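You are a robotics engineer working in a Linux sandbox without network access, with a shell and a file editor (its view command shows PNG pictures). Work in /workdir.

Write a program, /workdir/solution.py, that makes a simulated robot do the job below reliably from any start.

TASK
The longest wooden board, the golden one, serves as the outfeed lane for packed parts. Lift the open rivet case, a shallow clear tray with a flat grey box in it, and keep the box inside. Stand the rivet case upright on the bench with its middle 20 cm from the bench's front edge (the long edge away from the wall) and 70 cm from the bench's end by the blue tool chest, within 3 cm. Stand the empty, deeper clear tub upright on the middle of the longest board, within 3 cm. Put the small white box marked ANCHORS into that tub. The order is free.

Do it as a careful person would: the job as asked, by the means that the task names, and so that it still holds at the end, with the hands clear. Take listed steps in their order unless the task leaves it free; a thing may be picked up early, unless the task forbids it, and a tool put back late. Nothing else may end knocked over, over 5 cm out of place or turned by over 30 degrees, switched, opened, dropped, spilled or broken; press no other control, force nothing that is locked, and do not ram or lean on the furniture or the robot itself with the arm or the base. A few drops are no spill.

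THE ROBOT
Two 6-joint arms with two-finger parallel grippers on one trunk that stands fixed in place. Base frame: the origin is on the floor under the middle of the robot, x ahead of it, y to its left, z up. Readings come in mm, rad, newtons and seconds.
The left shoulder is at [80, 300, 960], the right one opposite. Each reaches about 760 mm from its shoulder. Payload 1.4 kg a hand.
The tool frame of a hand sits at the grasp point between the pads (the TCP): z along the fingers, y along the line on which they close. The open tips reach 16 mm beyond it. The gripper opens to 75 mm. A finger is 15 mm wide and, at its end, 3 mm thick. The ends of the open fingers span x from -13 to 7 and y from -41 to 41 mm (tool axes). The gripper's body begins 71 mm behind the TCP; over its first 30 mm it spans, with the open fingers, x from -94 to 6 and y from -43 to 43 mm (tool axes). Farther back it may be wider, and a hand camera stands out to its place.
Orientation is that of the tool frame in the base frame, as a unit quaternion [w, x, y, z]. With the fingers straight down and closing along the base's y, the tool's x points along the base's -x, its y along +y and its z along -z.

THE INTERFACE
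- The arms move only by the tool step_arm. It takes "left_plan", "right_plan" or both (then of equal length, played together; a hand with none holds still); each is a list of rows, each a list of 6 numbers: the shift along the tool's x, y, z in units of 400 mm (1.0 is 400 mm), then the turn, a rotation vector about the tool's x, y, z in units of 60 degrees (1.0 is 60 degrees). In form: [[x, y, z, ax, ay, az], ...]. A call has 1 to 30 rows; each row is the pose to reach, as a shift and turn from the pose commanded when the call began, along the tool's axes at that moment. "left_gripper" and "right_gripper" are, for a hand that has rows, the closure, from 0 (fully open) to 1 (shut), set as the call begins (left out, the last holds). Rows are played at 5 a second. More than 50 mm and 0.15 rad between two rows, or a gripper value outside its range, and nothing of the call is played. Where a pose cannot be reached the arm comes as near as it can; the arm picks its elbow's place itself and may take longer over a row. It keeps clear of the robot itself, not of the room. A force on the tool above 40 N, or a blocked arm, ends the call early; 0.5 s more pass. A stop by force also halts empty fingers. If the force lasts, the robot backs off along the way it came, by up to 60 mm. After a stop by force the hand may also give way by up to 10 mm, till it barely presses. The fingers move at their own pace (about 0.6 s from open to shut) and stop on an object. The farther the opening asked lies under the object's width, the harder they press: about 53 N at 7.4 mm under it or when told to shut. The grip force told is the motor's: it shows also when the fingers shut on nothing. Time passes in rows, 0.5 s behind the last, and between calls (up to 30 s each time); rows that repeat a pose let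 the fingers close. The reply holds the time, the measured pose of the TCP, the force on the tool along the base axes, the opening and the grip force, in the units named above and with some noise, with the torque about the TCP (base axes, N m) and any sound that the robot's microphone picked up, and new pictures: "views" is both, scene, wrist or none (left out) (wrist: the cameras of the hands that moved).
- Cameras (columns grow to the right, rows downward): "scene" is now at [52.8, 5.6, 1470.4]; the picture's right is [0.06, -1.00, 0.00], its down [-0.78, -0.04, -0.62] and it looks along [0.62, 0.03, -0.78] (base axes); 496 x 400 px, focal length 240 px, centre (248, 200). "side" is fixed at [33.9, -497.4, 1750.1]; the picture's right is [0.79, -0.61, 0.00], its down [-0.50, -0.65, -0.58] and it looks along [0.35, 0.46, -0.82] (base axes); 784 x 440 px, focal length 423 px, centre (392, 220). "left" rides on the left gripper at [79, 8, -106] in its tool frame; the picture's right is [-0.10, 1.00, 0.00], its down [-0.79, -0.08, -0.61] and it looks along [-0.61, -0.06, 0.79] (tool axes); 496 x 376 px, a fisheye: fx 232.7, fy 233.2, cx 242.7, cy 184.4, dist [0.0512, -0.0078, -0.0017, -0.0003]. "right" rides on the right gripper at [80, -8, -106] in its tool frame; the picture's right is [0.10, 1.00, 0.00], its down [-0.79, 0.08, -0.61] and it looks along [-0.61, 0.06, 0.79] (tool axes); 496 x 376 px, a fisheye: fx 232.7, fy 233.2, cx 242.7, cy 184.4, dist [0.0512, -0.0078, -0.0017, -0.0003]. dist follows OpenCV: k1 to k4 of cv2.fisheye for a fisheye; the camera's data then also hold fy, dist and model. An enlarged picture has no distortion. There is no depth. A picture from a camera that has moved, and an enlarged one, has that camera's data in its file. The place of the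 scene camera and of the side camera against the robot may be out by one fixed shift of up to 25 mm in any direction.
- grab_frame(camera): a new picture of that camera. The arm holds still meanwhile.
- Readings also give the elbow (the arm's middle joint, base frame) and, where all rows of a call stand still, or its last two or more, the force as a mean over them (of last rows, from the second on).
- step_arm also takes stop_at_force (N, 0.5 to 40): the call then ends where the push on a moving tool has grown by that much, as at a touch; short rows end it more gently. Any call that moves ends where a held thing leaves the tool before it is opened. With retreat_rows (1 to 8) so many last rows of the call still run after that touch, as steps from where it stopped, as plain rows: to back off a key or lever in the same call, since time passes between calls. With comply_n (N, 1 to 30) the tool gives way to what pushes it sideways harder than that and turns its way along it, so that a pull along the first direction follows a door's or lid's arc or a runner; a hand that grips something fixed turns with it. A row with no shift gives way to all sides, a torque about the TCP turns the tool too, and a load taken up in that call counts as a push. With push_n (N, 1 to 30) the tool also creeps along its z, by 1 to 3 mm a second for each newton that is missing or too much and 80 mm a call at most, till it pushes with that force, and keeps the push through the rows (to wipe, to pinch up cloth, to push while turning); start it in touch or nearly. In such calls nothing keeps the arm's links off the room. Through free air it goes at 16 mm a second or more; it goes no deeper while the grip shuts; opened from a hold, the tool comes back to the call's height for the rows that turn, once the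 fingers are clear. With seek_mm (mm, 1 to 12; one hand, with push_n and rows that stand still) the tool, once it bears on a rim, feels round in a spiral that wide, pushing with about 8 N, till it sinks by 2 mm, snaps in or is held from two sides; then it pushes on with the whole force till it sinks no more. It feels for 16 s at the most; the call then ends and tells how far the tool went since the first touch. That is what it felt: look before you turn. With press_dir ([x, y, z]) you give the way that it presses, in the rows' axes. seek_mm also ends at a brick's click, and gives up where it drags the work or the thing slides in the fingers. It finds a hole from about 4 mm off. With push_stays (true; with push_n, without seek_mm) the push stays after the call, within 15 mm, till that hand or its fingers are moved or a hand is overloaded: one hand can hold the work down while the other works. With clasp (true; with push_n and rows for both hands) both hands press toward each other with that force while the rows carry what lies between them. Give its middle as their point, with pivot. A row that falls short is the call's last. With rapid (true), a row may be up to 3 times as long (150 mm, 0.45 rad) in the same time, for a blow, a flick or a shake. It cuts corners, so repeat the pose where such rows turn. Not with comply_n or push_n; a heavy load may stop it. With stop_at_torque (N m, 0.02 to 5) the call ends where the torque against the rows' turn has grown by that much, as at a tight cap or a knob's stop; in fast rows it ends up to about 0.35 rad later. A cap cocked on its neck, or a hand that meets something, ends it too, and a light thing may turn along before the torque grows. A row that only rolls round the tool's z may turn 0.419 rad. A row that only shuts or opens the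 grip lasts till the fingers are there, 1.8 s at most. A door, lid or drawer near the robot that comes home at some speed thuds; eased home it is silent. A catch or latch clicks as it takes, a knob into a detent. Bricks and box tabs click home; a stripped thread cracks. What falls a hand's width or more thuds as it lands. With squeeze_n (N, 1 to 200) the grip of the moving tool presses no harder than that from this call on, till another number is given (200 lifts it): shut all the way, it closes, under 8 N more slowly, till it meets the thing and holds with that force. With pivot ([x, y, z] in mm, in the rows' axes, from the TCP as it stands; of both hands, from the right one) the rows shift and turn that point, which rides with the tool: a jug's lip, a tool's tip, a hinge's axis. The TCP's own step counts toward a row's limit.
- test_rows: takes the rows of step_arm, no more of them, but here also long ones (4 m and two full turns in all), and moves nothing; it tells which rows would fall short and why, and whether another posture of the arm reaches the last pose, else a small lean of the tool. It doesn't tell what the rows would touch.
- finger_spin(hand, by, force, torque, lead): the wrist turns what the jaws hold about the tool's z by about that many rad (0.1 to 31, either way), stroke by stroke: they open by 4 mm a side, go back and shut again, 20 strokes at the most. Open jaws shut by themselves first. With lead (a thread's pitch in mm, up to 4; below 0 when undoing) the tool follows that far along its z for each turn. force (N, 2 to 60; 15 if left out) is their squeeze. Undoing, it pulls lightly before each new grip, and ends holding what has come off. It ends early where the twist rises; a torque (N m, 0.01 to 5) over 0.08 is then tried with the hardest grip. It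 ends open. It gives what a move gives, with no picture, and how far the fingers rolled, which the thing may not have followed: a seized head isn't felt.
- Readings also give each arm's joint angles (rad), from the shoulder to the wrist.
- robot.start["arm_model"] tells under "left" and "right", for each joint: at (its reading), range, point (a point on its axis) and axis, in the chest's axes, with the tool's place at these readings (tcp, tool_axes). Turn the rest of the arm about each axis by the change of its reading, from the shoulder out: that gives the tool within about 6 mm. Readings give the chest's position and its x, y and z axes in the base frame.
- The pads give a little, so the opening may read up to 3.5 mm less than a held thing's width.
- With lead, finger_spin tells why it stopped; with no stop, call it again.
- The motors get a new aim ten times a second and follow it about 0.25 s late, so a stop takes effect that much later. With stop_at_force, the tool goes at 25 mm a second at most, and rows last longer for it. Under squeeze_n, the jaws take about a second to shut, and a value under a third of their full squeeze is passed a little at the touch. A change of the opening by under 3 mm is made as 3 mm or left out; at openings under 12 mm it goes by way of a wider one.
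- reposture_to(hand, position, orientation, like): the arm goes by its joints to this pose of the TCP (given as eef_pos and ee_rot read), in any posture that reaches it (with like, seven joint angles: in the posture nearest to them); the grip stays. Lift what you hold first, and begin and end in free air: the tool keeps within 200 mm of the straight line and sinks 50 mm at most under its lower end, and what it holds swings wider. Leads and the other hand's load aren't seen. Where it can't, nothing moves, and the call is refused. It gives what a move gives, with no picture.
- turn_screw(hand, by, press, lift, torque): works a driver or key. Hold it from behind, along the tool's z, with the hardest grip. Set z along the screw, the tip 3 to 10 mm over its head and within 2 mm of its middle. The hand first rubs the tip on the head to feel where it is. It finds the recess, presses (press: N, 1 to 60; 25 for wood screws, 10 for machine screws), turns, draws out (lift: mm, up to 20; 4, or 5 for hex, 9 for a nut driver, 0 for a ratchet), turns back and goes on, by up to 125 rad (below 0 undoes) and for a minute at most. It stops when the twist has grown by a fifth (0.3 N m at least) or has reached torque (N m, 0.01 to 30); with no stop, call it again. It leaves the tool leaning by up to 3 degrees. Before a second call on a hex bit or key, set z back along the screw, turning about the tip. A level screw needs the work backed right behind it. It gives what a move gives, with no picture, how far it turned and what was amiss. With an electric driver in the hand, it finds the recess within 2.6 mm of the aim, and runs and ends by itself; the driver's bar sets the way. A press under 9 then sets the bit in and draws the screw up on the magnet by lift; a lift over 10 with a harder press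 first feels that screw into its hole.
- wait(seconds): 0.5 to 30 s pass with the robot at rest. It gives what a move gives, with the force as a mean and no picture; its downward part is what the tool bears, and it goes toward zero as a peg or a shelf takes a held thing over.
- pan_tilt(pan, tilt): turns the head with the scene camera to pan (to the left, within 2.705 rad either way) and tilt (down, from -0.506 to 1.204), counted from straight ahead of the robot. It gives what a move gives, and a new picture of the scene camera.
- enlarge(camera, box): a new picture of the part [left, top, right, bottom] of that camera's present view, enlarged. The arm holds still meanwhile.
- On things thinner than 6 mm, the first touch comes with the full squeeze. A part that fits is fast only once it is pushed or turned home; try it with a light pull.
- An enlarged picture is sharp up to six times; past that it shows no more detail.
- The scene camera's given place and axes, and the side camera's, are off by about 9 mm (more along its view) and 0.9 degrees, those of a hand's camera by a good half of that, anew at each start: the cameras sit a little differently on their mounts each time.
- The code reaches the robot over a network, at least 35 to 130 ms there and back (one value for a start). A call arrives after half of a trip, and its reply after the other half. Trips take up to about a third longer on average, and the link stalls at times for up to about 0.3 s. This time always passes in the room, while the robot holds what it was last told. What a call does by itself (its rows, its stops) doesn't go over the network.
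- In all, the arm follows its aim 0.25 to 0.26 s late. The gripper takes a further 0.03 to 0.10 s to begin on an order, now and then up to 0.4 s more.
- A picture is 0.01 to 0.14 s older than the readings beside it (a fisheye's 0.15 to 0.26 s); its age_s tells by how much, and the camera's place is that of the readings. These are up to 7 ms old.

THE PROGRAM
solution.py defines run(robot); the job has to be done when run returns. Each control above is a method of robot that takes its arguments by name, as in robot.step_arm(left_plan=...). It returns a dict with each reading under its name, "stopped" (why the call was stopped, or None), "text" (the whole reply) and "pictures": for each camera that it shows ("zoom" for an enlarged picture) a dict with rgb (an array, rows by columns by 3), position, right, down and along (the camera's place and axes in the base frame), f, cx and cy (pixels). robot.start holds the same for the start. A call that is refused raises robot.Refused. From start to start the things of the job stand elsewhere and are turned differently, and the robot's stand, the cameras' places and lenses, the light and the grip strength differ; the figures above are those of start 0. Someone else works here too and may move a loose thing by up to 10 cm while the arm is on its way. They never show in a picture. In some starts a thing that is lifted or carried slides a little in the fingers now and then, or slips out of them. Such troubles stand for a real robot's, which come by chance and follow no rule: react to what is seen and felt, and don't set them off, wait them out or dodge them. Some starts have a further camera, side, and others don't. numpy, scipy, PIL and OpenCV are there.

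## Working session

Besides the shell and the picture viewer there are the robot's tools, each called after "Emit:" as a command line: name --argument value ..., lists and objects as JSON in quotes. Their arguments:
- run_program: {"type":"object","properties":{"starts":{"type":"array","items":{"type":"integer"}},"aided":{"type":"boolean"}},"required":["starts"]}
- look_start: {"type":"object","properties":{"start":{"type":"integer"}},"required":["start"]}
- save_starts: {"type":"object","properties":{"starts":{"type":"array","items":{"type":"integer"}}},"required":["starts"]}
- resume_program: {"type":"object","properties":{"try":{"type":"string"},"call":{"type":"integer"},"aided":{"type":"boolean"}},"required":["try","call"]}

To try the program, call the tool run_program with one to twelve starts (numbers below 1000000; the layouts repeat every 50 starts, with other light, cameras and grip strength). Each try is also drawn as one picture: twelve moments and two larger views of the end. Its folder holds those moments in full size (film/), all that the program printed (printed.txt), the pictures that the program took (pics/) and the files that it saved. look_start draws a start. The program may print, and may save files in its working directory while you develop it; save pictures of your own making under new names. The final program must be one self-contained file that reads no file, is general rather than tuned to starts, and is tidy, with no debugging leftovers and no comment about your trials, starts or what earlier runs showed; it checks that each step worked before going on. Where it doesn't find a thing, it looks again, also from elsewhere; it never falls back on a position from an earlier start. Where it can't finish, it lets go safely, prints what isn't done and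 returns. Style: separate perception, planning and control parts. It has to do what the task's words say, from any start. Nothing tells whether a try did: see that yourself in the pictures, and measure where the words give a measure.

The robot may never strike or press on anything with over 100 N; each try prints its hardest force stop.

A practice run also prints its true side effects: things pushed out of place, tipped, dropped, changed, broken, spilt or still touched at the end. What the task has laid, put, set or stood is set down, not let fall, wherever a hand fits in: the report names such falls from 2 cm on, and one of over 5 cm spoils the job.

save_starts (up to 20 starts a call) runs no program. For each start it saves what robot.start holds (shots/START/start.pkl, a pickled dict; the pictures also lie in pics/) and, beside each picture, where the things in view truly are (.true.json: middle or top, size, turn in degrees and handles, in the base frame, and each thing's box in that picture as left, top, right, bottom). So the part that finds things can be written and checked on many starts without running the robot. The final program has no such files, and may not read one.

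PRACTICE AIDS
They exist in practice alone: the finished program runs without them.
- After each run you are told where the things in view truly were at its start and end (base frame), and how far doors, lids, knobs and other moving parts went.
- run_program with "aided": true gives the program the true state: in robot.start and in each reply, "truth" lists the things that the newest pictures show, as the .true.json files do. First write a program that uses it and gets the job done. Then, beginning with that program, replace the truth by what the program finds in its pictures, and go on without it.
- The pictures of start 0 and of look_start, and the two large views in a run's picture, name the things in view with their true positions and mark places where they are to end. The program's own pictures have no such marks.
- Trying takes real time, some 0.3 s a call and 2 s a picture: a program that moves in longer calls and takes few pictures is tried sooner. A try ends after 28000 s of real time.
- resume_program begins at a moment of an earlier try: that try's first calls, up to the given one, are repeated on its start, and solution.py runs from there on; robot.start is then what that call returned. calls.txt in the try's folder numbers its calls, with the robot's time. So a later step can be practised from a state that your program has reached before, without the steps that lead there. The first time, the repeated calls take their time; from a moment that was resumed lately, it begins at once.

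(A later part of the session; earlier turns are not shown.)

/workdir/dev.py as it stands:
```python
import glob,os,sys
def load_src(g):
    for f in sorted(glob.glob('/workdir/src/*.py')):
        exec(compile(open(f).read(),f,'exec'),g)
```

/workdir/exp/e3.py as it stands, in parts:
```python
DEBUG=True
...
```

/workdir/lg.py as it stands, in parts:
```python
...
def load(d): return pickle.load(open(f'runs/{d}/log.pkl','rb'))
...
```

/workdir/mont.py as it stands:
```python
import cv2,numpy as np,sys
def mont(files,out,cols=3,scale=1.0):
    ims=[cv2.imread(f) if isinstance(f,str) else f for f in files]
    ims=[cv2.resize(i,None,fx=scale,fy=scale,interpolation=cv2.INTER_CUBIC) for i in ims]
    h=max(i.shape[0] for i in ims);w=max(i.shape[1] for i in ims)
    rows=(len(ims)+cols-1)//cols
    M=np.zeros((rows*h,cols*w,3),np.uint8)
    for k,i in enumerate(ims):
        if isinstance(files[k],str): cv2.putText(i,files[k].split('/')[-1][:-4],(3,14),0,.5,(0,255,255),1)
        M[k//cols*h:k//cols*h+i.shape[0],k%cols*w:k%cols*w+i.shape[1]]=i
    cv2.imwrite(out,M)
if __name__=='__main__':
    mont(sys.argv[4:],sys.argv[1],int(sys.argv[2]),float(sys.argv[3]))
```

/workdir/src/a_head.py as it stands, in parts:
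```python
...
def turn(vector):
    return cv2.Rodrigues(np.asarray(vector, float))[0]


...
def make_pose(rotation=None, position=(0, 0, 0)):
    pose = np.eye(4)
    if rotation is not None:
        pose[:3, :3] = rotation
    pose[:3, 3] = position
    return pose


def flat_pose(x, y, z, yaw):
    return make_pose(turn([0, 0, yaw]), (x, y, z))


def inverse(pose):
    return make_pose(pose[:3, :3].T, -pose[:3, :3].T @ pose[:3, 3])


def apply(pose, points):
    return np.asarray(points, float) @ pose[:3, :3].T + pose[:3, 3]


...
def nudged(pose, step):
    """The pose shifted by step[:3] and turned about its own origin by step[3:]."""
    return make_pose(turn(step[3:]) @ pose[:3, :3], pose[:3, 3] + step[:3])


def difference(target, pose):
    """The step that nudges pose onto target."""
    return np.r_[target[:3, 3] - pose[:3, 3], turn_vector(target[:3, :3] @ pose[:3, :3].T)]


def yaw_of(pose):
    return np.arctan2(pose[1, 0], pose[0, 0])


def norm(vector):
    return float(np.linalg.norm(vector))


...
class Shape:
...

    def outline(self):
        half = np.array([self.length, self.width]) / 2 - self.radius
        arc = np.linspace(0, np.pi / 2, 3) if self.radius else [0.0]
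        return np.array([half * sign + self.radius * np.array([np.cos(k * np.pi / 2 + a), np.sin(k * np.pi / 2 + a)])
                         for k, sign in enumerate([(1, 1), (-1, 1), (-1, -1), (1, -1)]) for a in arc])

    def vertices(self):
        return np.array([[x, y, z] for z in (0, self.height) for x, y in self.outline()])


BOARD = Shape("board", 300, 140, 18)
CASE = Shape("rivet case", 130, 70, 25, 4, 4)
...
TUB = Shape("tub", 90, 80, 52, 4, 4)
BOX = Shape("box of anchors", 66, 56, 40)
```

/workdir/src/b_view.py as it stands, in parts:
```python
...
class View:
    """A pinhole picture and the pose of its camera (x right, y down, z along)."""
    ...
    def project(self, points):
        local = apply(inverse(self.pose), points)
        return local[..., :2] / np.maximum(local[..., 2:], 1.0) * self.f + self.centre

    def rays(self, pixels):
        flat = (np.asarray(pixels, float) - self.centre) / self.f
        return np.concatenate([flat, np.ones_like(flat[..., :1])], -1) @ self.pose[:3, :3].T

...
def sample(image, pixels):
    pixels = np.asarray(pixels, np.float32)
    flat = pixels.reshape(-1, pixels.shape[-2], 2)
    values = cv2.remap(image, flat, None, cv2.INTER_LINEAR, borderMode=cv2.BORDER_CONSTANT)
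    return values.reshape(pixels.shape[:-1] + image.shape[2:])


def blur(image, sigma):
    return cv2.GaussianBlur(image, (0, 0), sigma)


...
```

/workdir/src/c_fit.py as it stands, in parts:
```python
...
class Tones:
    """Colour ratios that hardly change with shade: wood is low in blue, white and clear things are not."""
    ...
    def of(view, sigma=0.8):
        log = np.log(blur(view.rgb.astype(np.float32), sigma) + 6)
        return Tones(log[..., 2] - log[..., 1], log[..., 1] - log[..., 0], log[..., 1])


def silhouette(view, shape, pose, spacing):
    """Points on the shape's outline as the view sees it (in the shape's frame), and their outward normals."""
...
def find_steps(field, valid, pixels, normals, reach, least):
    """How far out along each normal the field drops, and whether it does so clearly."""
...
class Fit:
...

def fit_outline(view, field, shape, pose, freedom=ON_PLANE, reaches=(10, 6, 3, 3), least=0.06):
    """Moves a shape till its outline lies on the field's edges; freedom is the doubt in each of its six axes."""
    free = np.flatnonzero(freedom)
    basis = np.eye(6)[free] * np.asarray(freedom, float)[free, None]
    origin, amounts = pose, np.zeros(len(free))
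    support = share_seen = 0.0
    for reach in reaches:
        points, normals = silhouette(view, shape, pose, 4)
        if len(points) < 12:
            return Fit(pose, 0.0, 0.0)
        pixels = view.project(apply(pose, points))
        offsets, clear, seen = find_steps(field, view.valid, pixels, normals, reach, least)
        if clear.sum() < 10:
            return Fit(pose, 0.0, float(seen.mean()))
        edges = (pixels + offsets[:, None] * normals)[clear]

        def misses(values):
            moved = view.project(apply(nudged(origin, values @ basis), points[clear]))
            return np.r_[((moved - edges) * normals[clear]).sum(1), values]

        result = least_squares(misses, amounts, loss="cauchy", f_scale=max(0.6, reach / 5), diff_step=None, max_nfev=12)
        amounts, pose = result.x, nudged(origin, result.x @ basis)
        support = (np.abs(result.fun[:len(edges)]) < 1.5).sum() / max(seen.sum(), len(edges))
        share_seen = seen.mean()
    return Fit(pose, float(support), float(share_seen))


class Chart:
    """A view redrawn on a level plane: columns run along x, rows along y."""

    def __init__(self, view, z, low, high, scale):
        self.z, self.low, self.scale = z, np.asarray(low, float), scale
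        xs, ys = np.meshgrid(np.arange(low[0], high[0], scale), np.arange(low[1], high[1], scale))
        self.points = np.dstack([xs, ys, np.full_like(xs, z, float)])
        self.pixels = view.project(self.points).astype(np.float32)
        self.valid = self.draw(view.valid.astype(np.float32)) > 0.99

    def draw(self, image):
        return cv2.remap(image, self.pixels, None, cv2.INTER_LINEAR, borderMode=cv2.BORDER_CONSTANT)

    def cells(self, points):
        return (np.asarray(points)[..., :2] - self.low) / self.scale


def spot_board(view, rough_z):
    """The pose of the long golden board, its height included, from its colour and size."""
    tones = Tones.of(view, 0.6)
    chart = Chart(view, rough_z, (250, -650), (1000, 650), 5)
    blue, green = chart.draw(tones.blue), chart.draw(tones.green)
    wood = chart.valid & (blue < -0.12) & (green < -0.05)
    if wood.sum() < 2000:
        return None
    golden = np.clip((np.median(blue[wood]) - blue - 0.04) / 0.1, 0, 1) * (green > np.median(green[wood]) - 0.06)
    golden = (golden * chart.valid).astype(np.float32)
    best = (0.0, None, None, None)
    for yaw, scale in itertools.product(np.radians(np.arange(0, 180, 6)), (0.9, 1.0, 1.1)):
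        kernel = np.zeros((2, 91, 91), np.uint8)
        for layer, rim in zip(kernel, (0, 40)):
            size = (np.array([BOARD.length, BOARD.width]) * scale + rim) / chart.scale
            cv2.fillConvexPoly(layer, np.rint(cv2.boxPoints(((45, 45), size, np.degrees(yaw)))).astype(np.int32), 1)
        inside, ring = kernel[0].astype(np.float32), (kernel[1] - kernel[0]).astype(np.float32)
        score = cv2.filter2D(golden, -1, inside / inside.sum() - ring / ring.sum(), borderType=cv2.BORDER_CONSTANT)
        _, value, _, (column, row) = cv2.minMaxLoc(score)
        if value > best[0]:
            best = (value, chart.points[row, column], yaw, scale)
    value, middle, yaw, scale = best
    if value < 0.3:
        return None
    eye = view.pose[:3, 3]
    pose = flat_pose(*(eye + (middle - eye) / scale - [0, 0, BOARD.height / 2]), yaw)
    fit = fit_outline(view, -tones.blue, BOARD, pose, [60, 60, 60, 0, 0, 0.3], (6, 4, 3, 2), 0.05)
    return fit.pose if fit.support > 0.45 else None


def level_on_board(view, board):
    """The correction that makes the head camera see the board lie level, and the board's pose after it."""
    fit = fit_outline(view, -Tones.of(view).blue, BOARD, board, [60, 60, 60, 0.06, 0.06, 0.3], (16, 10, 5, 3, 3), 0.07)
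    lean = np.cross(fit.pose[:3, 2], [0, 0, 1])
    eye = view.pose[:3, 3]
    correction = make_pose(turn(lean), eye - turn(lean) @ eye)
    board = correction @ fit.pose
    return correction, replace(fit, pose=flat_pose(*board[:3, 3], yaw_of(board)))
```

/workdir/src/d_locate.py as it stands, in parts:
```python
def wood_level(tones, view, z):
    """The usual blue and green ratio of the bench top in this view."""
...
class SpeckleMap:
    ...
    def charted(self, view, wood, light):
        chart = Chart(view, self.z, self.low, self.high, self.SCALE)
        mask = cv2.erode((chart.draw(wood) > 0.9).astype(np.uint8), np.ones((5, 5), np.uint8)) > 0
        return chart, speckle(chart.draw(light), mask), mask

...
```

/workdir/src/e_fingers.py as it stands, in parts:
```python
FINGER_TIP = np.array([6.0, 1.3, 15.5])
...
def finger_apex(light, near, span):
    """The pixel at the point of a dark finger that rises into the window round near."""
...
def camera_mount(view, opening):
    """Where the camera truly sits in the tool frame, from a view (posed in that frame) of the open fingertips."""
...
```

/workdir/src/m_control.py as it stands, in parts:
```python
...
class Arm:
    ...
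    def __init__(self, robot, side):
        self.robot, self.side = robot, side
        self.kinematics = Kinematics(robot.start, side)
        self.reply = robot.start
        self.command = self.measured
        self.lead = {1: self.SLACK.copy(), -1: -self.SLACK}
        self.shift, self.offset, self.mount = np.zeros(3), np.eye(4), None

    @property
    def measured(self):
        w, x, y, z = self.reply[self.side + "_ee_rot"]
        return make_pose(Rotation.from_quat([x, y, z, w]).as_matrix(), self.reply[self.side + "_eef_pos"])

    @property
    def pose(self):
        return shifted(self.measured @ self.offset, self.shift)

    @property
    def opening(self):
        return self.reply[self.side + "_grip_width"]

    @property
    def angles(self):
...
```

View /workdir/view/ends.png

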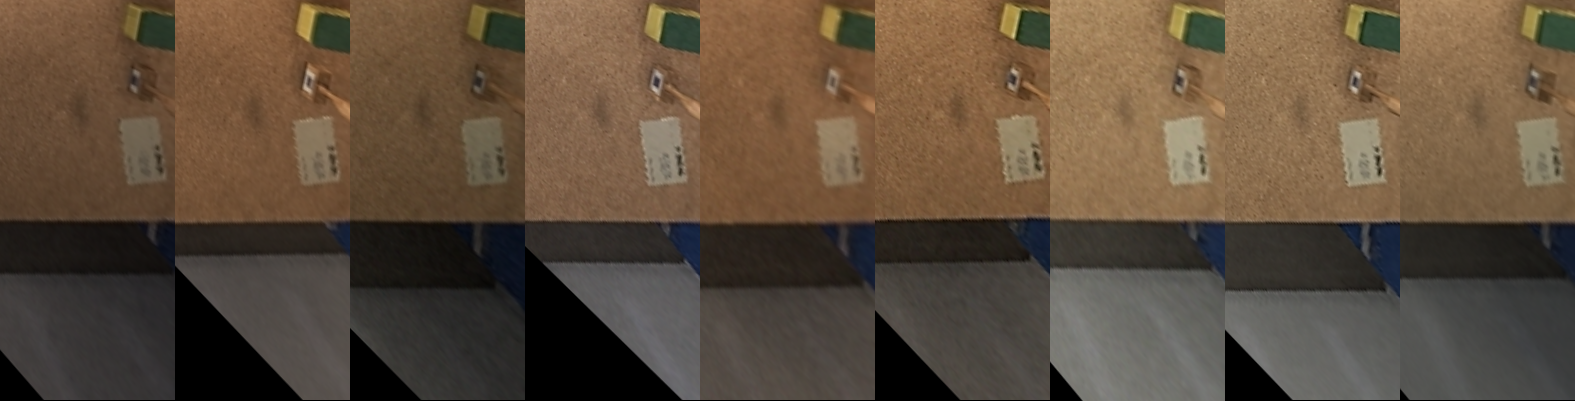

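```bash
cd /workdir && python3 - <<'EOF'
import re
s=open('src/c_fit.py').read()
old=s[s.index('class Chart:'):s.index('def spot_board')]
new='''class Chart:
    """A view redrawn on a frame's xy plane: columns run along x, rows along y."""

    def __init__(self, view, frame, low, high, scale):
        xs, ys = np.meshgrid(np.arange(low[0], high[0], scale), np.arange(low[1], high[1], scale))
        self.points = apply(frame, np.dstack([xs, ys, np.zeros_like(xs)]))
        self.pixels = view.project(self.points).astype(np.float32)
        self.valid = self.draw(view.valid.astype(np.float32)) > 0.99

    def draw(self, image):
        return cv2.remap(image, self.pixels, None, cv2.INTER_LINEAR, borderMode=cv2.BORDER_CONSTANT)


'''
s=s.replace(old,new)
s=s.replace("chart = Chart(view, rough_z, (250, -650), (1000, 650), 5)","cell = 5\n    chart = Chart(view, flat_pose(0, 0, rough_z, 0), (250, -650), (1000, 650), cell)").replace("/ chart.scale","/ cell")
open('src/c_fit.py','w').write(s)
s=open('src/d_locate.py').read()
s=s.replace("Chart(view, self.z, self.low","Chart(view, flat_pose(0, 0, self.z, 0), self.low")
open('src/d_locate.py','w').write(s)
EOF
cat > src/c_gbench.py <<'EOF'


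def first_drop(chart, image, slopes, half, least):
    """Going along a chart's x: the first line across which it drops, as a point on it and its slope, or None."""
    rows, columns = image.shape
    valid = cv2.erode(chart.valid.astype(np.uint8), np.ones((9, 9), np.uint8)).astype(np.float32)
    kernel = np.r_[np.ones(half), 0, -np.ones(half)] / half
    drops = []
    for slope in slopes:
        shear = np.array([[1, slope, -slope * (rows - 1) / 2], [0, 1, 0]])
        seen, values = (cv2.warpAffine(layer, shear, (columns, rows), flags=cv2.INTER_LINEAR | cv2.WARP_INVERSE_MAP)
                        for layer in (valid, image))
        profile = np.ma.median(np.ma.array(values, mask=seen < 0.99), 0).filled(0)
        drops.append(np.nan_to_num(np.correlate(np.where(seen.mean(0) > 0.3, profile, np.nan), kernel, "valid")))
    drops = np.array(drops)
    if drops.max() < least:
        return None
    first = int(np.argmax(drops.max(0) >= least))
    near = drops[:, first:first + 2 * half]
    index, column = np.unravel_index(near.argmax(), near.shape)
    return chart.points[rows // 2, first + column + half], slopes[index]


def find_front_edge(view, board):
    """A frame on the bench's front edge (x toward the wall): there the speckled top gives way to a smooth face."""
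    chart = Chart(view, flat_pose(*board[:3, 3], np.pi), (BOARD.width / 2, -450), (450, 300), 1.0)
    light = chart.draw(Tones.of(view, 0.5).light)
    grain = np.abs(cv2.GaussianBlur(light, (0, 0), 0.7, sigmaY=1) - cv2.GaussianBlur(light, (0, 0), 0.7, sigmaY=3))
    line = first_drop(chart, np.log(cv2.blur(grain, (1, 15)) + 1e-3), np.radians(np.arange(-6, 6.1, 0.25)), 8, 0.55)
    return line and flat_pose(*line[0], -np.arctan(line[1]))


def find_bench_end(view, front):
    """The point where the front edge meets the end by the blue tool chest, and the way along the edge to it."""
    tones = Tones.of(view, 0.5)
    count, _, stats, middles = cv2.connectedComponentsWithStats((blur(tones.blue, 1.5) > 0.35).astype(np.uint8))
    if count < 2 or stats[1:, cv2.CC_STAT_AREA].max() < 500:
        return None
    side = np.sign(view.rays(middles[1 + stats[1:, cv2.CC_STAT_AREA].argmax()]) @ front[:3, 1])
    chart = Chart(view, front @ flat_pose(300 * 0.5 + 30, 0, 0, side * np.pi / 2), (200, -150), (1600, 150), 2.0)
    warmth = chart.draw(-tones.blue - tones.green)
    line = first_drop(chart, warmth / max(np.median(warmth[:, :100]), 0.1), [0.0], 6, 0.3)
    return line and (apply(front, apply(inverse(front), line[0]) * [0, 1, 0]), side * front[:3, 1])
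EOF
cat > t11.py <<'EOF'
import dev,lg,sys,glob,pickle,time
from mont import mont
dev.load_src(globals());DEBUG=False
np.set_printoptions(precision=2,suppress=True,linewidth=250)
S=pickle.load(open('scans.pkl','rb'))
ims=[];ch=[]
for d,e in S.items():
    base,V=View(**e['base']),View(**e['V'])
    corr,fit=level_on_board(V,spot_board(base,930))
    V.pose=corr@V.pose;base.pose=corr@base.pose
    t=time.time()
    F=find_front_edge(V,fit.pose)
    c,w=find_bench_end(base,F)
    g=c-700*w+200*F[:3,0]
    print(d,'yaw %.2f'%np.degrees(yaw_of(F)-yaw_of(fit.pose)+np.pi/2),'goal',apply(inverse(fit.pose),g),time.time()-t)
    tones=Tones.of(V)
    print(wood_level(tones,V,fit.pose[2,3]))
    ims.append(cv2.applyColorMap(np.clip((tones.blue+.7)/.8*255,0,255).astype(np.uint8),cv2.COLORMAP_TURBO)[:,350:1150])
mont(ims[:6],'view/blue.png',3,.8)
EOF
python3 t11.py
```

```text
004_start1 yaw -0.00 goal [250.3    6.95   0.  ] 0.46203112602233887
(-0.31067633628845215, -0.28399789333343506)
004_start10 yaw -0.14 goal [252.33   4.34   0.  ] 0.46802210807800293
(-0.3687248229980469, -0.31890392303466797)
004_start11 yaw -0.03 goal [249.91   6.56   0.  ] 0.43324899673461914
(-0.3479766845703125, -0.25705432891845703)
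004_start13 yaw -0.09 goal [248.11   5.94   0.  ] 0.5173830986022949
(-0.24793529510498047, -0.24039959907531738)
004_start17 yaw -0.14 goal [255.21   6.04   0.  ] 0.5461952686309814
(-0.3763468265533447, -0.31134033203125)
004_start3 yaw 0.13 goal [246.52   6.16   0.  ] 0.5505850315093994
(-0.37569570541381836, -0.289858341217041)
004_start4 yaw -0.05 goal [249.01   5.78   0.  ] 0.49990391731262207
(-0.33161473274230957, -0.22416114807128906)
004_start6 yaw 0.02 goal [249.     6.07   0.  ] 0.45267248153686523
(-0.31644153594970703, -0.2236189842224121)
004_start8 yaw -0.24 goal [252.32   6.89   0.  ] 0.5585989952087402
(-0.3145747184753418, -0.21946501731872559)
```

View /workdir/view/blue.png

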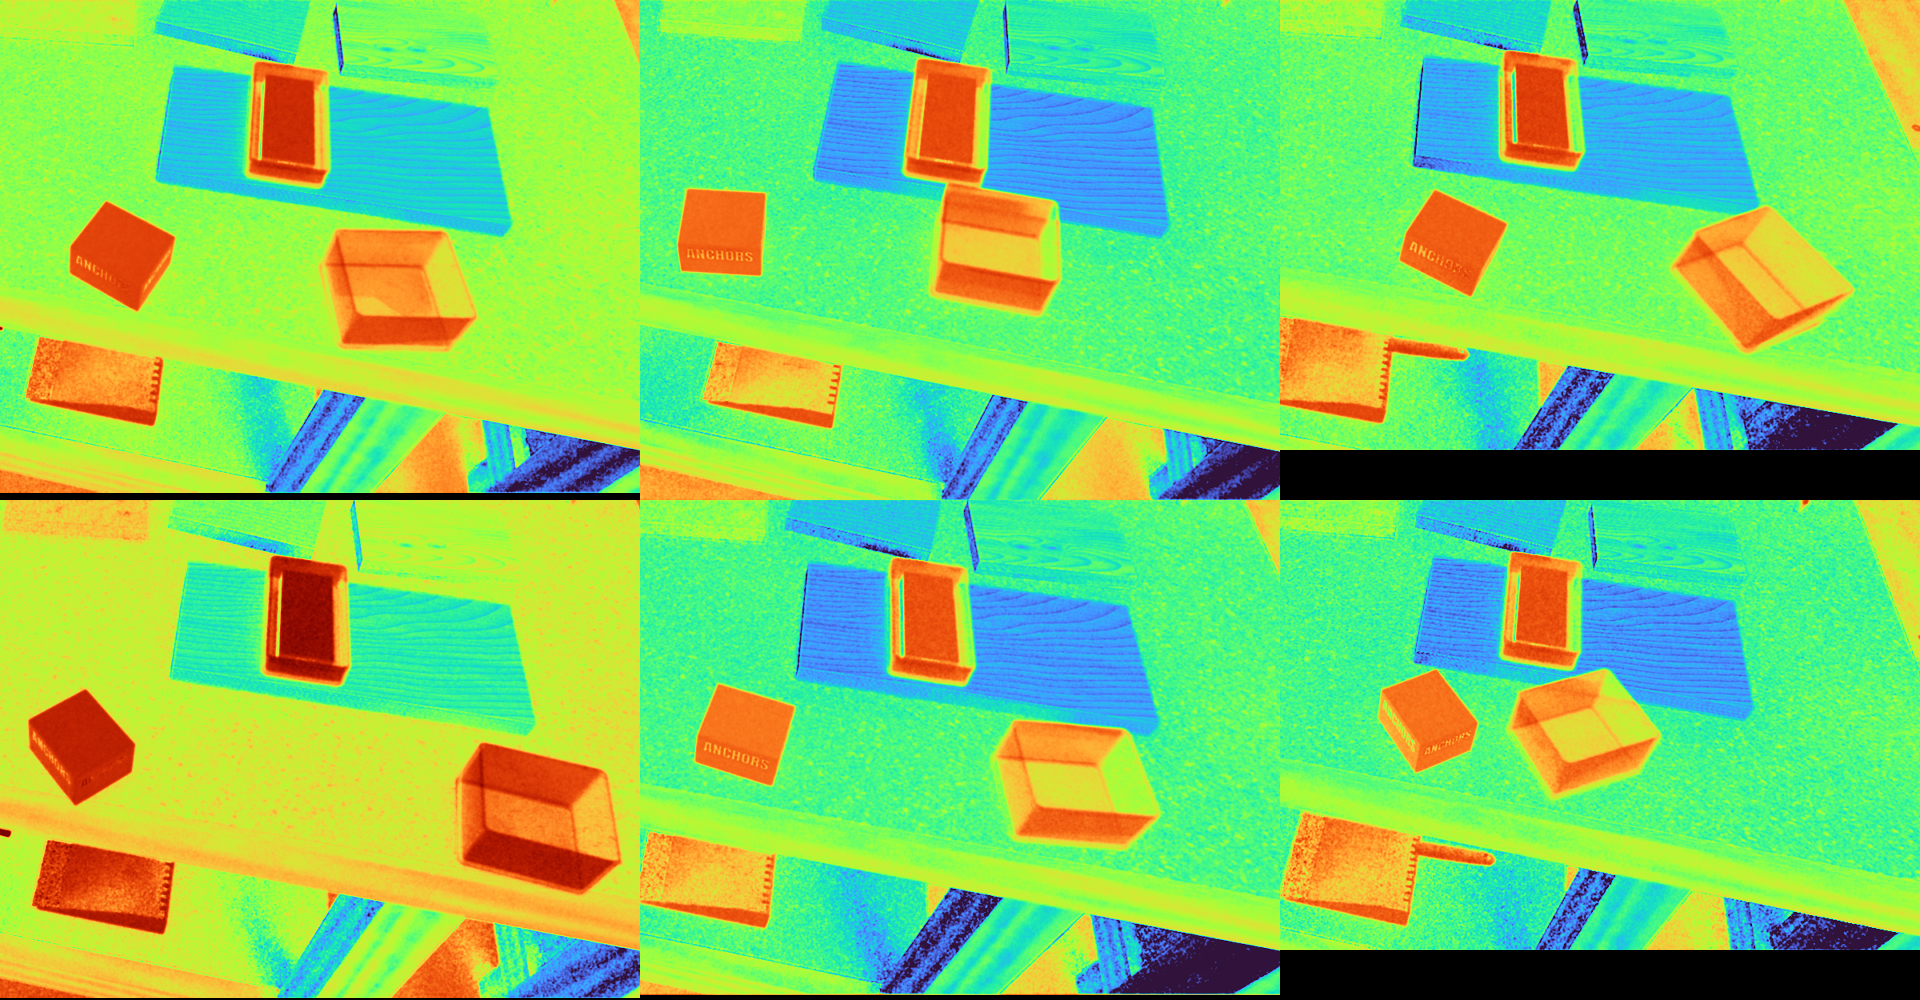

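```bash
cd /workdir && python3 - <<'EOF'
s=open('src/c_gbench.py').read()
old=s[s.index('    chart = Chart(view, front @ flat_pose(300'):]
new='''    chart = Chart(view, front @ flat_pose(180, 0, 0, side * np.pi / 2), (200, -150), (1600, 150), 2.0)
    warmth = chart.draw(view.rgb[..., 0].astype(np.float32) - view.rgb[..., 2])
    usual = np.maximum(cv2.dilate(blur(warmth, 3), np.ones((1, 41), np.uint8)), 10)
    line = first_drop(chart, warmth / usual, [0.0], 6, 0.35)
    return line and (apply(front, apply(inverse(front), line[0]) * [0, 1, 0]), side * front[:3, 1])


@dataclass
class Bench:
    """front: a frame on the top's front edge, x toward the wall; corner: its end by the chest; outward: the way there."""
    front: np.ndarray
    corner: np.ndarray
    outward: np.ndarray
    board: np.ndarray

    @property
    def z(self):
        return self.front[2, 3]

    def depth(self, points):
        """How far behind the front edge the points lie."""
        return apply(inverse(self.front), points)[..., 0]

    def spot(self, from_front, from_end):
        return self.corner + from_front * self.front[:3, 0] - from_end * self.outward

    def level(self, points):
        """The height of the wood under the points."""
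        on_board = np.all(np.abs(apply(inverse(self.board), points)[..., :2]) < BOARD.half, -1)
        return self.z + BOARD.height * on_board
'''
s=s.replace(old,new)
open('src/c_gbench.py','w').write(s)
s=open('src/a_head.py').read()
s=s.replace('''    def outline(self):
        half = np.array([self.length, self.width]) / 2 - self.radius
''','''    @property
    def half(self):
        return np.array([self.length, self.width]) / 2

    def outline(self):
        half = self.half - self.radius
''')
open('src/a_head.py','w').write(s)
EOF
cat > src/d_things.py <<'EOF'


def cover(view, points, grow=0):
    """The pixels inside the convex hull of the points, grown or shrunk by some pixels."""
    mask = np.zeros(view.valid.shape, np.uint8)
    pixels = np.clip(view.project(points), -4000, 4000).reshape(-1, 2)
    cv2.fillConvexPoly(mask, cv2.convexHull(np.rint(pixels * 4).astype(np.int32)), 1, shift=2)
    if grow:
        disc = cv2.getStructuringElement(cv2.MORPH_ELLIPSE, (2 * abs(grow) + 1,) * 2)
        mask = cv2.dilate(mask, disc) if grow > 0 else cv2.erode(mask, disc)
    return mask > 0


def greyness(view, bench):
    """From 0 where the bench or the board is bare to 1 where a white, grey or clear thing stands before it."""
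    tones = Tones.of(view)
    wood = wood_level(tones, view, bench.z)[0]
    ground = np.full_like(tones.blue, wood)
    board = cover(view, apply(bench.board, BOARD.vertices()), -1)
    golden = tones.blue[board & (view.valid > 0) & (tones.blue < wood - 0.08)]
    ground[board] = np.percentile(golden, 65) if len(golden) > 200 else wood - 0.18
    return np.clip((tones.blue - blur(ground, 0.7)) / (0.04 + 0.2 * np.abs(ground)), 0, 1)


def search_outline(view, field, shape, spots, count=3):
    """The few poses, standing on these spots, at which the field is highest inside the outline and lowest outside."""
    spots = spots[sample(field, view.project(spots + [0, 0, shape.height / 2])[None])[0] > 0.5]
    if len(spots) == 0:
        return []
    sides = [(axis, sign) for axis in (0, 1) for sign in (1, -1)]
    yaws = np.radians(np.arange(0, 180, 7.5))
    scores = np.zeros((len(yaws), len(spots)))
    for row, (axis, sign) in itertools.product(range(len(yaws)), sides):
        axes = turn([0, 0, yaws[row]]).T
        normal, along = sign * axes[axis], axes[1 - axis]
        middles = spots + normal * shape.half[axis]
        middles[:, 2] += shape.height * ((view.pose[:3, 3] - middles) @ normal < 0)
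        edge = middles[:, None] + np.linspace(-0.85, 0.85, 6)[:, None] * along * shape.half[1 - axis]
        inner, outer = (sample(field, view.project(edge + gap * normal)) for gap in (-5, 5))
        scores[row] += (inner - outer).mean(1) / 4
    poses = []
    for _ in range(count):
        row, column = np.unravel_index(scores.argmax(), scores.shape)
        if scores[row, column] > 0.3:
            poses.append(flat_pose(*spots[column], yaws[row]))
        turned = np.abs(np.sin(yaws - yaws[row])) > 0.35
        scores *= turned[:, None] | (np.linalg.norm(spots - spots[column], axis=1) > 15)
    return poses
EOF
python3 t11.py | grep goal
cat > t12.py <<'EOF'
import dev,lg,sys,glob,pickle,time
from mont import mont
dev.load_src(globals());DEBUG=False
np.set_printoptions(precision=2,suppress=True,linewidth=250)
S=pickle.load(open('scans.pkl','rb'))
ims=[];ch=[]
NM={CASE:'rivet case',TUB:'wall anchor tub',BOX:'box of anchors'}
def tpose(t,sh): return flat_pose(*(np.array(t['centre'])-[0,0,sh.height/2]),np.radians(t['yaw']+(90 if sh is CASE else 0)))
for d,e in S.items():
    base,V=View(**e['base']),View(**e['V'])
    corr,fit=level_on_board(V,spot_board(base,930))
    V.pose=corr@V.pose;base.pose=corr@base.pose
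    F=find_front_edge(V,fit.pose)
    B=Bench(F,*find_bench_end(base,F),fit.pose)
    t=time.time()
    field=greyness(V,B)
    ims.append((field*255).astype(np.uint8)[...,None].repeat(3,2))
    tb=e['truth']['oak sign board'];TB=flat_pose(*(np.array(tb['centre'])-[0,0,9]),np.pi/2)
    W=TB@inverse(B.board)
    spots=Chart(V,F,(15,-400),(330,400),4).points.reshape(-1,3);spots[:,2]=B.level(spots)
    print(d)
    for sh in (CASE,TUB,BOX):
        T=tpose(e['truth'][NM[sh]],sh)
        for p in search_outline(V,blur(field,1.5),sh,spots):
            f=fit_outline(V,field,sh,p,least=.3)
            df=difference(W@f.pose,T)
            print('   ',sh.name,'sup %.2f'%f.support,df[:3],'%.1f'%((np.degrees(df[5])+90)%180-90))
    print(time.time()-t)
mont(ims[:6],'view/grey.png',2,.6)
EOF
python3 t12.py
```

```text
004_start1 yaw -0.00 goal [240.3    6.95   0.  ] 0.4025895595550537
004_start10 yaw -0.14 goal [244.33   4.36   0.  ] 0.408111572265625
004_start11 yaw -0.03 goal [241.91   6.56   0.  ] 0.3801603317260742
004_start13 yaw -0.09 goal [242.11   5.95   0.  ] 0.37853240966796875
004_start17 yaw -0.14 goal [245.21   6.07   0.  ] 0.44882702827453613
004_start3 yaw 0.13 goal [236.52   6.14   0.  ] 0.4122462272644043
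004_start4 yaw -0.05 goal [239.01   5.79   0.  ] 0.43112635612487793
004_start6 yaw 0.02 goal [243.     6.07   0.  ] 0.40655016899108887
004_start8 yaw -0.24 goal [244.32   6.92   0.  ] 0.4612607955932617
004_start1
    rivet case sup 0.97 [-0.06 -1.34  0.5 ] 0.0
    rivet case sup 0.34 [-192.11  139.96  -17.5 ] -21.9
    rivet case sup 0.33 [-134.1   114.85  -17.5 ] -21.8
    tub sup 0.67 [-0.05 -0.13  0.  ] 0.3
    tub sup 0.25 [140.88  85.34  18.  ] 75.0
    tub sup 0.48 [ 6.1 -3.8  0. ] -89.6
    box of anchors sup 1.00 [-0.94 -2.25  0.  ] -0.3
    box of anchors sup 0.58 [ 188.18 -128.07   18.  ] 22.2
    box of anchors sup 0.53 [ 130.71 -128.46   18.  ] 22.7
0.5902962684631348
004_start10
    rivet case sup 0.91 [ 0.64 -1.19  0.5 ] 0.4
    rivet case sup 0.60 [-19.26  -1.17   0.5 ] 0.6
    rivet case sup 0.50 [-178.95  168.38  -17.5 ] 8.3
    tub sup 0.89 [ 1.39 -1.08  0.  ] -0.4
    tub sup 0.36 [-4.4  -6.26  0.  ] 89.5
    tub sup 0.38 [120.38  53.23  18.  ] -89.9
    box of anchors sup 0.92 [ 0.84 -1.34  0.  ] -1.0
    box of anchors sup 0.51 [ 175.78 -170.65   18.  ] -7.8
    box of anchors sup 0.39 [ 119.21 -171.99   18.  ] -4.3
0.6270685195922852
004_start11
    rivet case sup 0.99 [ 0.21 -0.44  0.5 ] 0.1
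    rivet case sup 0.50 [-187.23   83.67  -17.5 ] -21.8
    rivet case sup 0.48 [-170.6    44.68  -17.5 ] 67.9
    tub sup 0.75 [-0.49 -0.05  0.  ] 0.5
    tub sup 0.38 [144.89 180.55  18.  ] -31.8
    tub sup 0.37 [138.04 161.1   18.  ] -31.4
    box of anchors sup 0.95 [-0.97 -0.6   0.  ] -1.2
    box of anchors sup 0.58 [183.94 -71.1   18.  ] 22.5
    box of anchors sup 0.54 [127.9  -71.69  18.  ] 23.1
0.591364860534668
004_start13
    rivet case sup 1.00 [ 0.22 -1.35  0.5 ] 0.2
    rivet case sup 0.25 [-178.97 -190.68  -17.5 ] -5.2
    rivet case sup 0.36 [-185.01  196.19  -17.5 ] -44.2
    tub sup 0.84 [-0.16 -0.01  0.  ] -0.5
    tub sup 0.16 [152.95 169.8   18.  ] 86.4
    tub sup 0.35 [161.6  182.25  18.  ] 4.8
    box of anchors sup 0.99 [-0.86 -2.19  0.  ] 0.5
    box of anchors sup 0.58 [ 188.8  -170.83   18.  ] 44.8
    box of anchors sup 0.54 [ 131.98 -171.26   18.  ] 44.5
0.7186508178710938
004_start17
    rivet case sup 0.97 [ 0.59 -0.75  0.5 ] 0.3
    rivet case sup 0.50 [-177.1   153.59  -17.5 ] -9.1
    rivet case sup 0.53 [-117.08  144.16  -17.5 ] -8.8
    tub sup 0.83 [ 0.44 -0.42  0.  ] 0.4
    tub sup 0.53 [ 6.3  -4.72  0.  ] -89.4
    tub sup 0.34 [133.35 117.23  18.  ] 84.1
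    box of anchors sup 0.77 [-0.09 -0.37  0.  ] -2.0
    box of anchors sup 0.54 [ 173.48 -146.37   18.  ] 9.2
    box of anchors sup 0.45 [ 116.43 -146.38   18.  ] 9.2
0.6611628532409668
004_start3
    rivet case sup 0.97 [ 0.2  -1.51  0.5 ] 0.0
    rivet case sup 0.34 [-125.63  106.5   -17.5 ] 38.9
    rivet case sup 0.97 [ 0.2  -1.51  0.5 ] 0.0
    tub sup 0.75 [ 0.04 -0.77  0.  ] -0.3
    tub sup 0.35 [120.3   48.38  18.  ] 58.4
    tub sup 0.38 [120.49  32.07  18.  ] 59.6
    box of anchors sup 1.00 [-0.75 -2.05  0.  ] -0.3
    box of anchors sup 0.58 [168.95 -89.41  18.  ] 52.2
    box of anchors sup 0.54 [114.21 -89.77  18.  ] 51.7
0.6231961250305176
004_start4
    rivet case sup 0.97 [ 0.07 -1.51  0.5 ] 0.1
    rivet case sup 0.57 [-19.11  -1.54   0.5 ] 0.1
    rivet case sup 0.97 [ 0.07 -1.51  0.5 ] 0.1
    tub sup 0.93 [-0.08 -1.14  0.  ] 0.1
    tub sup 0.17 [126.82  51.03  18.  ] -83.6
    tub sup 0.45 [6.85 2.37 0.  ] -89.6
    box of anchors sup 0.99 [-0.88 -1.99  0.  ] -0.9
    box of anchors sup 0.54 [ 172.86 -118.38   18.  ] -77.8
    box of anchors sup 0.53 [ 115.96 -118.47   18.  ] -77.2
0.6306464672088623
004_start6
    rivet case sup 1.00 [ 0.64 -0.42  0.5 ] 0.2
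    rivet case sup 0.43 [-101.72  132.12  -17.5 ] 8.6
    rivet case sup 0.50 [-136.04  157.16  -17.5 ] -81.6
    tub sup 0.93 [ 0.17 -0.45  0.  ] -0.1
    tub sup 0.35 [143.28 179.11  18.  ] 8.2
    tub sup 0.32 [ 0.16 -0.56  0.  ] 81.3
    box of anchors sup 0.92 [-0.23 -0.56  0.  ] 0.1
    box of anchors sup 0.52 [ 158.36 -125.92   18.  ] -8.3
    box of anchors sup 0.52 [ 101.49 -126.57   18.  ] -7.9
0.6739602088928223
004_start8
    rivet case sup 0.99 [ 0.21 -0.66  0.5 ] 0.0
    rivet case sup 0.99 [ 0.21 -0.66  0.5 ] 0.0
    rivet case sup 0.36 [-144.88 -141.91  -17.5 ] -56.3
    tub sup 0.77 [-0.48 -0.67  0.  ] 1.2
    tub sup 0.18 [145.94 160.12  18.  ] -43.8
    tub sup 0.33 [155.2 170.7  18. ] 57.0
    box of anchors sup 0.73 [-1.01 -0.98  0.  ] 0.0
    box of anchors sup 0.55 [160.23   8.33  18.  ] 82.0
    box of anchors sup 0.53 [102.83   7.89  18.  ] 83.1
0.68526291847229
```

View /workdir/view/grey.png

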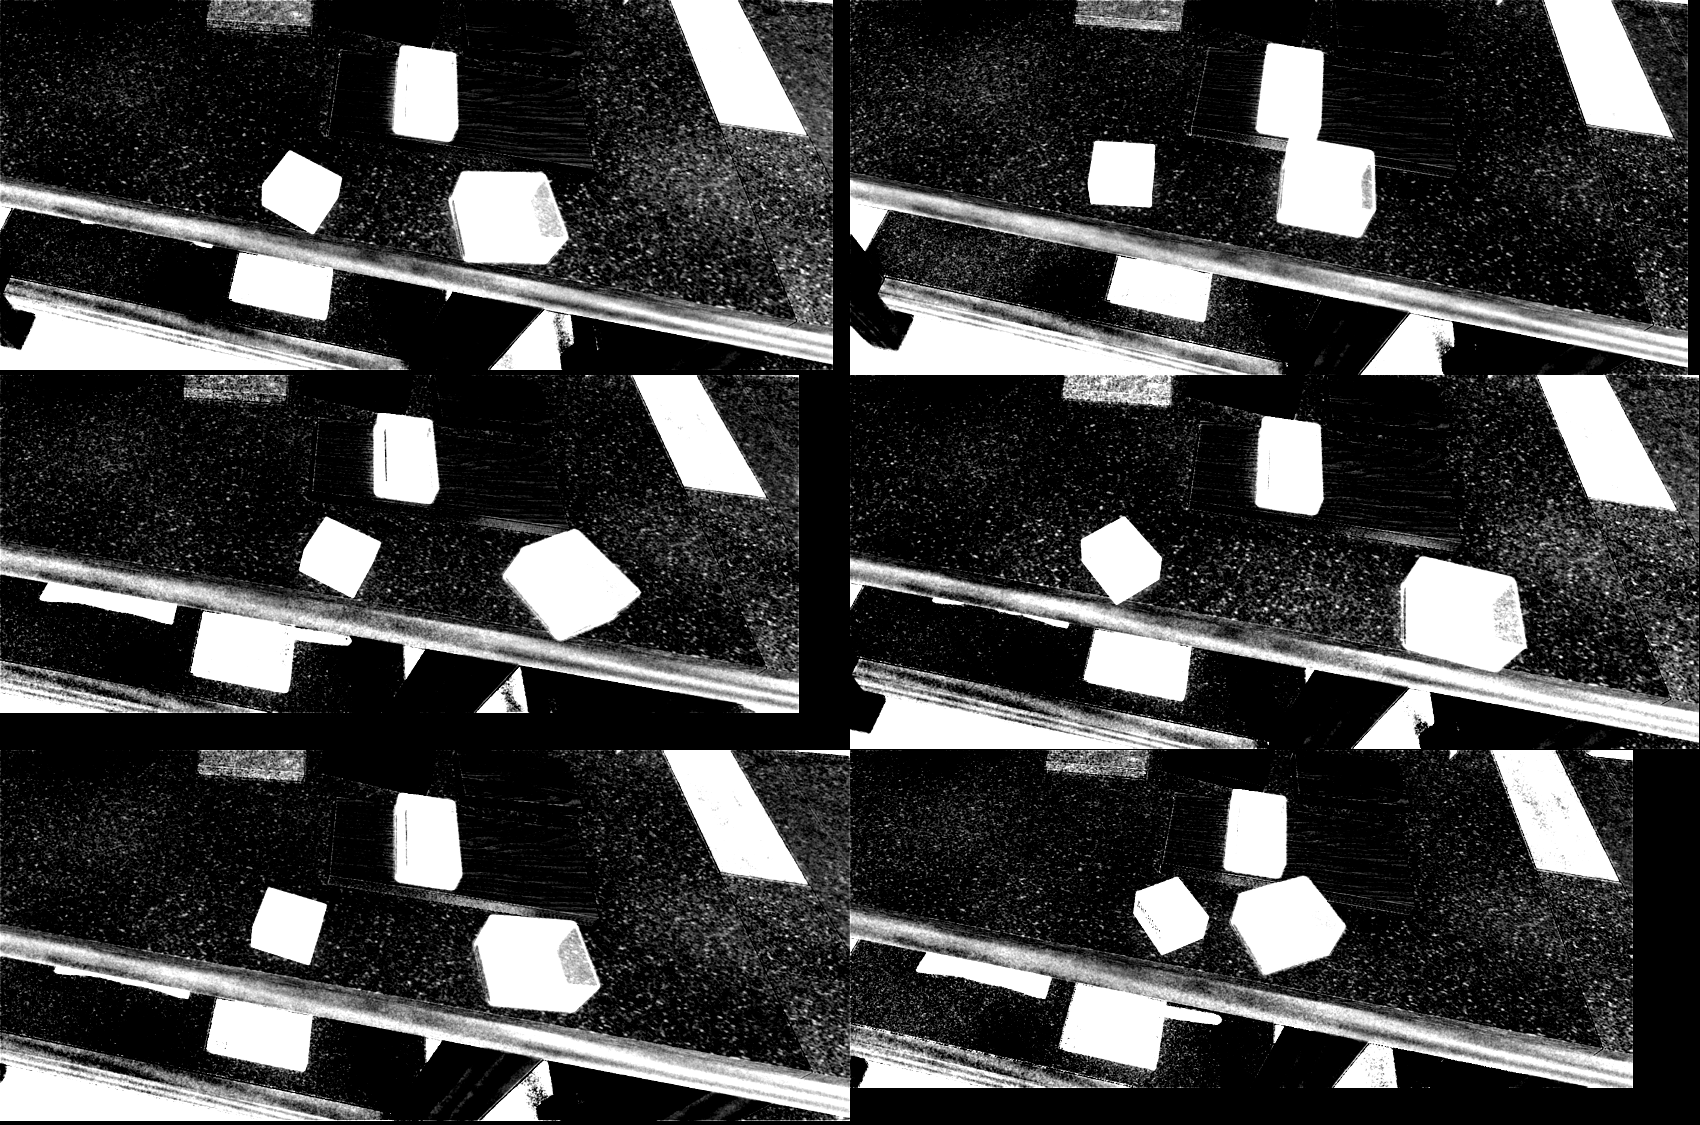

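```bash
cd /workdir && python3 - <<'EOF'
s=open('src/c_fit.py').read()
old=s[s.index('def fit_outline'):s.index('class Chart')]
new='''def fit_outline(view, field, shape, pose, freedom, reaches=(10, 6, 3, 3), least=0.3, bloom=1.0):
    """Moves a shape till its outline lies on the field's edges.

    freedom is the doubt in each of the pose's six axes, bloom the doubt (pixels) in where edges show."""
    free = np.flatnonzero(freedom)
    basis = np.eye(6)[free] * np.asarray(freedom, float)[free, None]
    origin, amounts = pose, np.zeros(len(free) + 1)
    support = share_seen = 0.0
    for reach in reaches:
        points, normals = silhouette(view, shape, pose, 4)
        if len(points) < 12:
            return Fit(pose, 0.0, 0.0)
        pixels = view.project(apply(pose, points))
        offsets, clear, seen = find_steps(field, view.valid, pixels, normals, reach, least)
        if clear.sum() < 10:
            return Fit(pose, 0.0, float(seen.mean()))
        edges = (pixels + offsets[:, None] * normals)[clear]

        def misses(values):
            moved = view.project(apply(nudged(origin, values[1:] @ basis), points[clear]))
            return np.r_[((moved - edges) * normals[clear]).sum(1) + bloom * values[0], values]

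        result = least_squares(misses, amounts, loss="cauchy", f_scale=max(0.6, reach / 5), max_nfev=12)
        amounts, pose = result.x, nudged(origin, result.x[1:] @ basis)
        support = (np.abs(result.fun[:len(edges)]) < 1.5).sum() / max(seen.sum(), len(edges))
        share_seen = seen.mean()
    return Fit(pose, float(support), float(share_seen))


'''
s=s.replace(old,new).replace("(6, 4, 3, 2), 0.05)","(6, 4, 3, 2), 0.05, 0)").replace("(16, 10, 5, 3, 3), 0.07)","(16, 10, 5, 3, 3), 0.07, 0)")
open('src/c_fit.py','w').write(s)
EOF
sed -i 's/f=fit_outline(V,field,sh,p,least=.3)/f=fit_outline(V,field,sh,p,ON_PLANE)/; s/search_outline(V,blur(field,1.5),sh,spots)/search_outline(V,blur(field,1.5),sh,spots,1)/' t12.py; python3 t12.py | grep -v "^0\.[0-9]*$" | paste - - - -
cat > t13.py <<'EOF'
import dev,lg,sys,glob,pickle,time
from mont import mont
dev.load_src(globals());DEBUG=False
np.set_printoptions(precision=2,suppress=True,linewidth=250)
def apex(view,opening):
    along = view.pose[:3, 2] * [1, 0, 1] / norm(view.pose[[0, 2], 2])
    axes = np.array([[0, 1, 0], np.cross(along, [0, 1, 0]), along]).T
    square = View(None, make_pose(axes, view.pose[:3, 3]), 1000.0, np.array([500.0, 300.0]), None)
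    warp = square.lens @ axes.T @ view.pose[:3, :3] @ np.linalg.inv(view.lens)
    light = cv2.warpPerspective(blur(view.rgb[..., 0].astype(np.float32), 0.7), warp, (1000, 500),flags=cv2.INTER_CUBIC, borderMode=cv2.BORDER_REPLICATE)
    tips = np.array([(FINGER_TIP + [0, opening / 2, 0]) * [1, side, 1] for side in (1, -1)])
    return [finger_apex(light, near + [0, 15], 115 if opening>60 else 100) for near in square.project(tips)],light
ims=[]
for d in sorted(glob.glob('runs/004_*')):
    d=d.split('/')[1]
    L=lg.load(d)
    if len(L)<5: continue
    idx=[k for k,e in enumerate(L) if e[0]=='note:fing']
    for a,b in ((idx[0],idx[1]),(idx[2],idx[3])):
        w=[];ms=[]
        for k in (a,b):
            kw=L[k][1];v=View.of(L[k+1][2]['pictures']['zoom']);v.pose=inverse(kw['measured'])@v.pose
            f,light=apex(v,kw['opening'])
            if len(ims)<12: ims.append(np.clip(light,0,255).astype(np.uint8)[...,None].repeat(3,2))
            w.append((kw['opening'],f))
            m=camera_mount(v,kw['opening']);ms.append(None if m is None else difference(m,v.pose)[:3])
        if all(x is not None for _,f in w for x in f):
            s=[f[0][0]-f[1][0] for _,f in w];k=(s[0]-s[1])/(w[0][0]-w[1][0])
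            print(d,kw['side'],w[0][0],w[1][0],'e %.2f'%((s[0]/k-w[0][0])/2),'mid',np.mean(w[0][1],0),np.mean(w[1][1],0),ms)
        else: print(d,kw['side'],'miss',w)
mont(ims,'view/fing.png',4,.45)
EOF
python3 t13.py
```

```text
004_start1	    rivet case sup 0.95 [ 0.05 -1.19  0.5 ] 0.0	    tub sup 0.88 [-0.36 -0.53  0.  ] 0.3	    box of anchors sup 1.00 [-0.93 -2.26  0.  ] -0.2
004_start10	    rivet case sup 0.91 [ 0.76 -1.25  0.5 ] 0.1	    tub sup 0.81 [ 1.19 -1.26  0.  ] -0.5	    box of anchors sup 1.00 [ 0.82 -1.34  0.  ] 0.0
004_start11	    rivet case sup 0.99 [ 0.23 -0.36  0.5 ] -0.0	    tub sup 0.89 [-0.39 -0.46  0.  ] 0.2	    box of anchors sup 0.99 [-0.9 -0.6  0. ] -0.2
004_start13	    rivet case sup 1.00 [ 0.28 -1.25  0.5 ] 0.2	    tub sup 0.98 [-0.33 -0.34  0.  ] -0.5	    box of anchors sup 1.00 [-0.73 -2.07  0.  ] 0.0
004_start17	    rivet case sup 0.97 [ 0.63 -0.63  0.5 ] 0.2	    tub sup 0.90 [ 0.45 -0.63  0.  ] 0.5	    box of anchors sup 1.00 [-0.16 -0.44  0.  ] -0.3
004_start3	    rivet case sup 0.97 [ 0.21 -1.53  0.5 ] 0.1	    tub sup 0.91 [ 0.48 -1.19  0.  ] -0.2	    box of anchors sup 1.00 [-0.75 -2.05  0.  ] -0.3
004_start4	    rivet case sup 0.97 [ 0.1  -1.45  0.5 ] 0.0	    tub sup 0.91 [-0.12 -1.34  0.  ] -0.1	    box of anchors sup 1.00 [-0.89 -1.98  0.  ] -0.4
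004_start6	    rivet case sup 1.00 [ 0.68 -0.37  0.5 ] 0.1	    tub sup 0.93 [ 0.1  -0.58  0.  ] 0.3	    box of anchors sup 0.93 [-0.16 -0.46  0.  ] -0.3
004_start8	    rivet case sup 0.98 [ 0.24 -0.58  0.5 ] -0.0	    tub sup 0.91 [-0.7  -0.43  0.  ] 0.6	    box of anchors sup 0.72 [-1.01 -0.58  0.  ] -0.1
004_start1 left 75.0 40.0 e 1.64 mid [401.02 174.  ] [400.44 174.  ] [array([-4.89,  4.45,  4.77]), array([-5.39,  4.28,  5.64])]
004_start1 right 75.0 40.0 e 1.68 mid [523.35 151.  ] [523.1 151. ] [array([-7.57,  4.12,  1.27]), array([-7.91,  4.16,  2.2 ])]
004_start10 left 74.9 40.0 e 1.55 mid [425.67 210.  ] [426.76 210.  ] [array([3.33, 2.13, 0.73]), array([2.97, 1.94, 1.19])]
004_start10 right 74.9 40.0 e 1.51 mid [555.13 195.  ] [553.63 195.  ] [array([ 3.35, -0.92, -5.41]), array([ 3.18, -0.85, -4.81])]
004_start11 left 75.1 40.0 e 1.66 mid [424.18 206.5 ] [426.66 206.5 ] [array([-1.57,  1.68,  6.79]), array([-1.95,  1.49,  7.42])]
004_start11 right 75.1 40.0 e 1.65 mid [574.41 198.  ] [574.29 197.5 ] [array([-2.82, -2.  ,  4.7 ]), array([-3.04, -1.65,  5.27])]
004_start13 left 75.0 40.0 e 1.59 mid [457.87 231.  ] [460.1 231. ] [array([ 6.33, -1.96,  0.05]), array([ 5.86, -2.07,  0.74])]
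004_start13 right 75.0 40.0 e 1.62 mid [580.94 194.  ] [580.99 194.5 ] [array([-2.42, -2.55,  3.74]), array([-2.79, -2.43,  4.51])]
004_start17 left 75.1 40.0 e 1.77 mid [434.56 227.5 ] [433.51 227.5 ] [array([ 6.94,  2.11, -0.93]), array([6.1 , 1.98, 0.4 ])]
004_start17 right 75.1 40.0 e 1.68 mid [547.41 196.5 ] [547.26 196.5 ] [array([1.72, 1.71, 0.03]), array([0.82, 1.53, 1.16])]
004_start3 left 74.9 40.0 e 1.60 mid [450.58 136.  ] [451.94 136.5 ] [array([-9.81, -0.39,  2.06]), array([-10.28,  -0.84,   2.78])]
004_start3 right 74.9 40.0 e 1.65 mid [564.92 189.5 ] [566.21 188.5 ] [array([-1.37, -1.58,  3.19]), array([-2.16, -1.52,  3.73])]
004_start4 left 75.1 40.0 e 1.73 mid [415.91 183.  ] [415.06 183.5 ] [array([-0.32,  3.47, -1.35]), array([-0.49,  3.16, -0.19])]
004_start4 right 75.1 40.0 e 1.65 mid [514.96 206.  ] [515.72 205.5 ] [array([-0.27,  4.78,  2.48]), array([-0.61,  4.87,  2.88])]
004_start6 left 75.0 40.0 e 1.53 mid [483.72 204.5 ] [484.34 205.  ] [array([ 0.81, -4.63,  2.38]), array([ 0.63, -4.95,  2.86])]
004_start6 right 75.0 40.0 e 1.72 mid [547.88 160.  ] [549.43 160.5 ] [array([-7.32,  2.46,  5.53]), array([-7.43,  2.28,  6.65])]
004_start8 left 74.9 39.9 e 1.66 mid [433.66 195.  ] [432.44 195.  ] [array([ 4.37,  1.62, -4.6 ]), array([ 3.37,  1.59, -3.79])]
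004_start8 right 74.9 39.9 e 1.67 mid [559.95 162.5 ] [558.19 162.5 ] [array([-3.69, -0.89, -0.64]), array([-4.69, -0.79,  0.55])]
```

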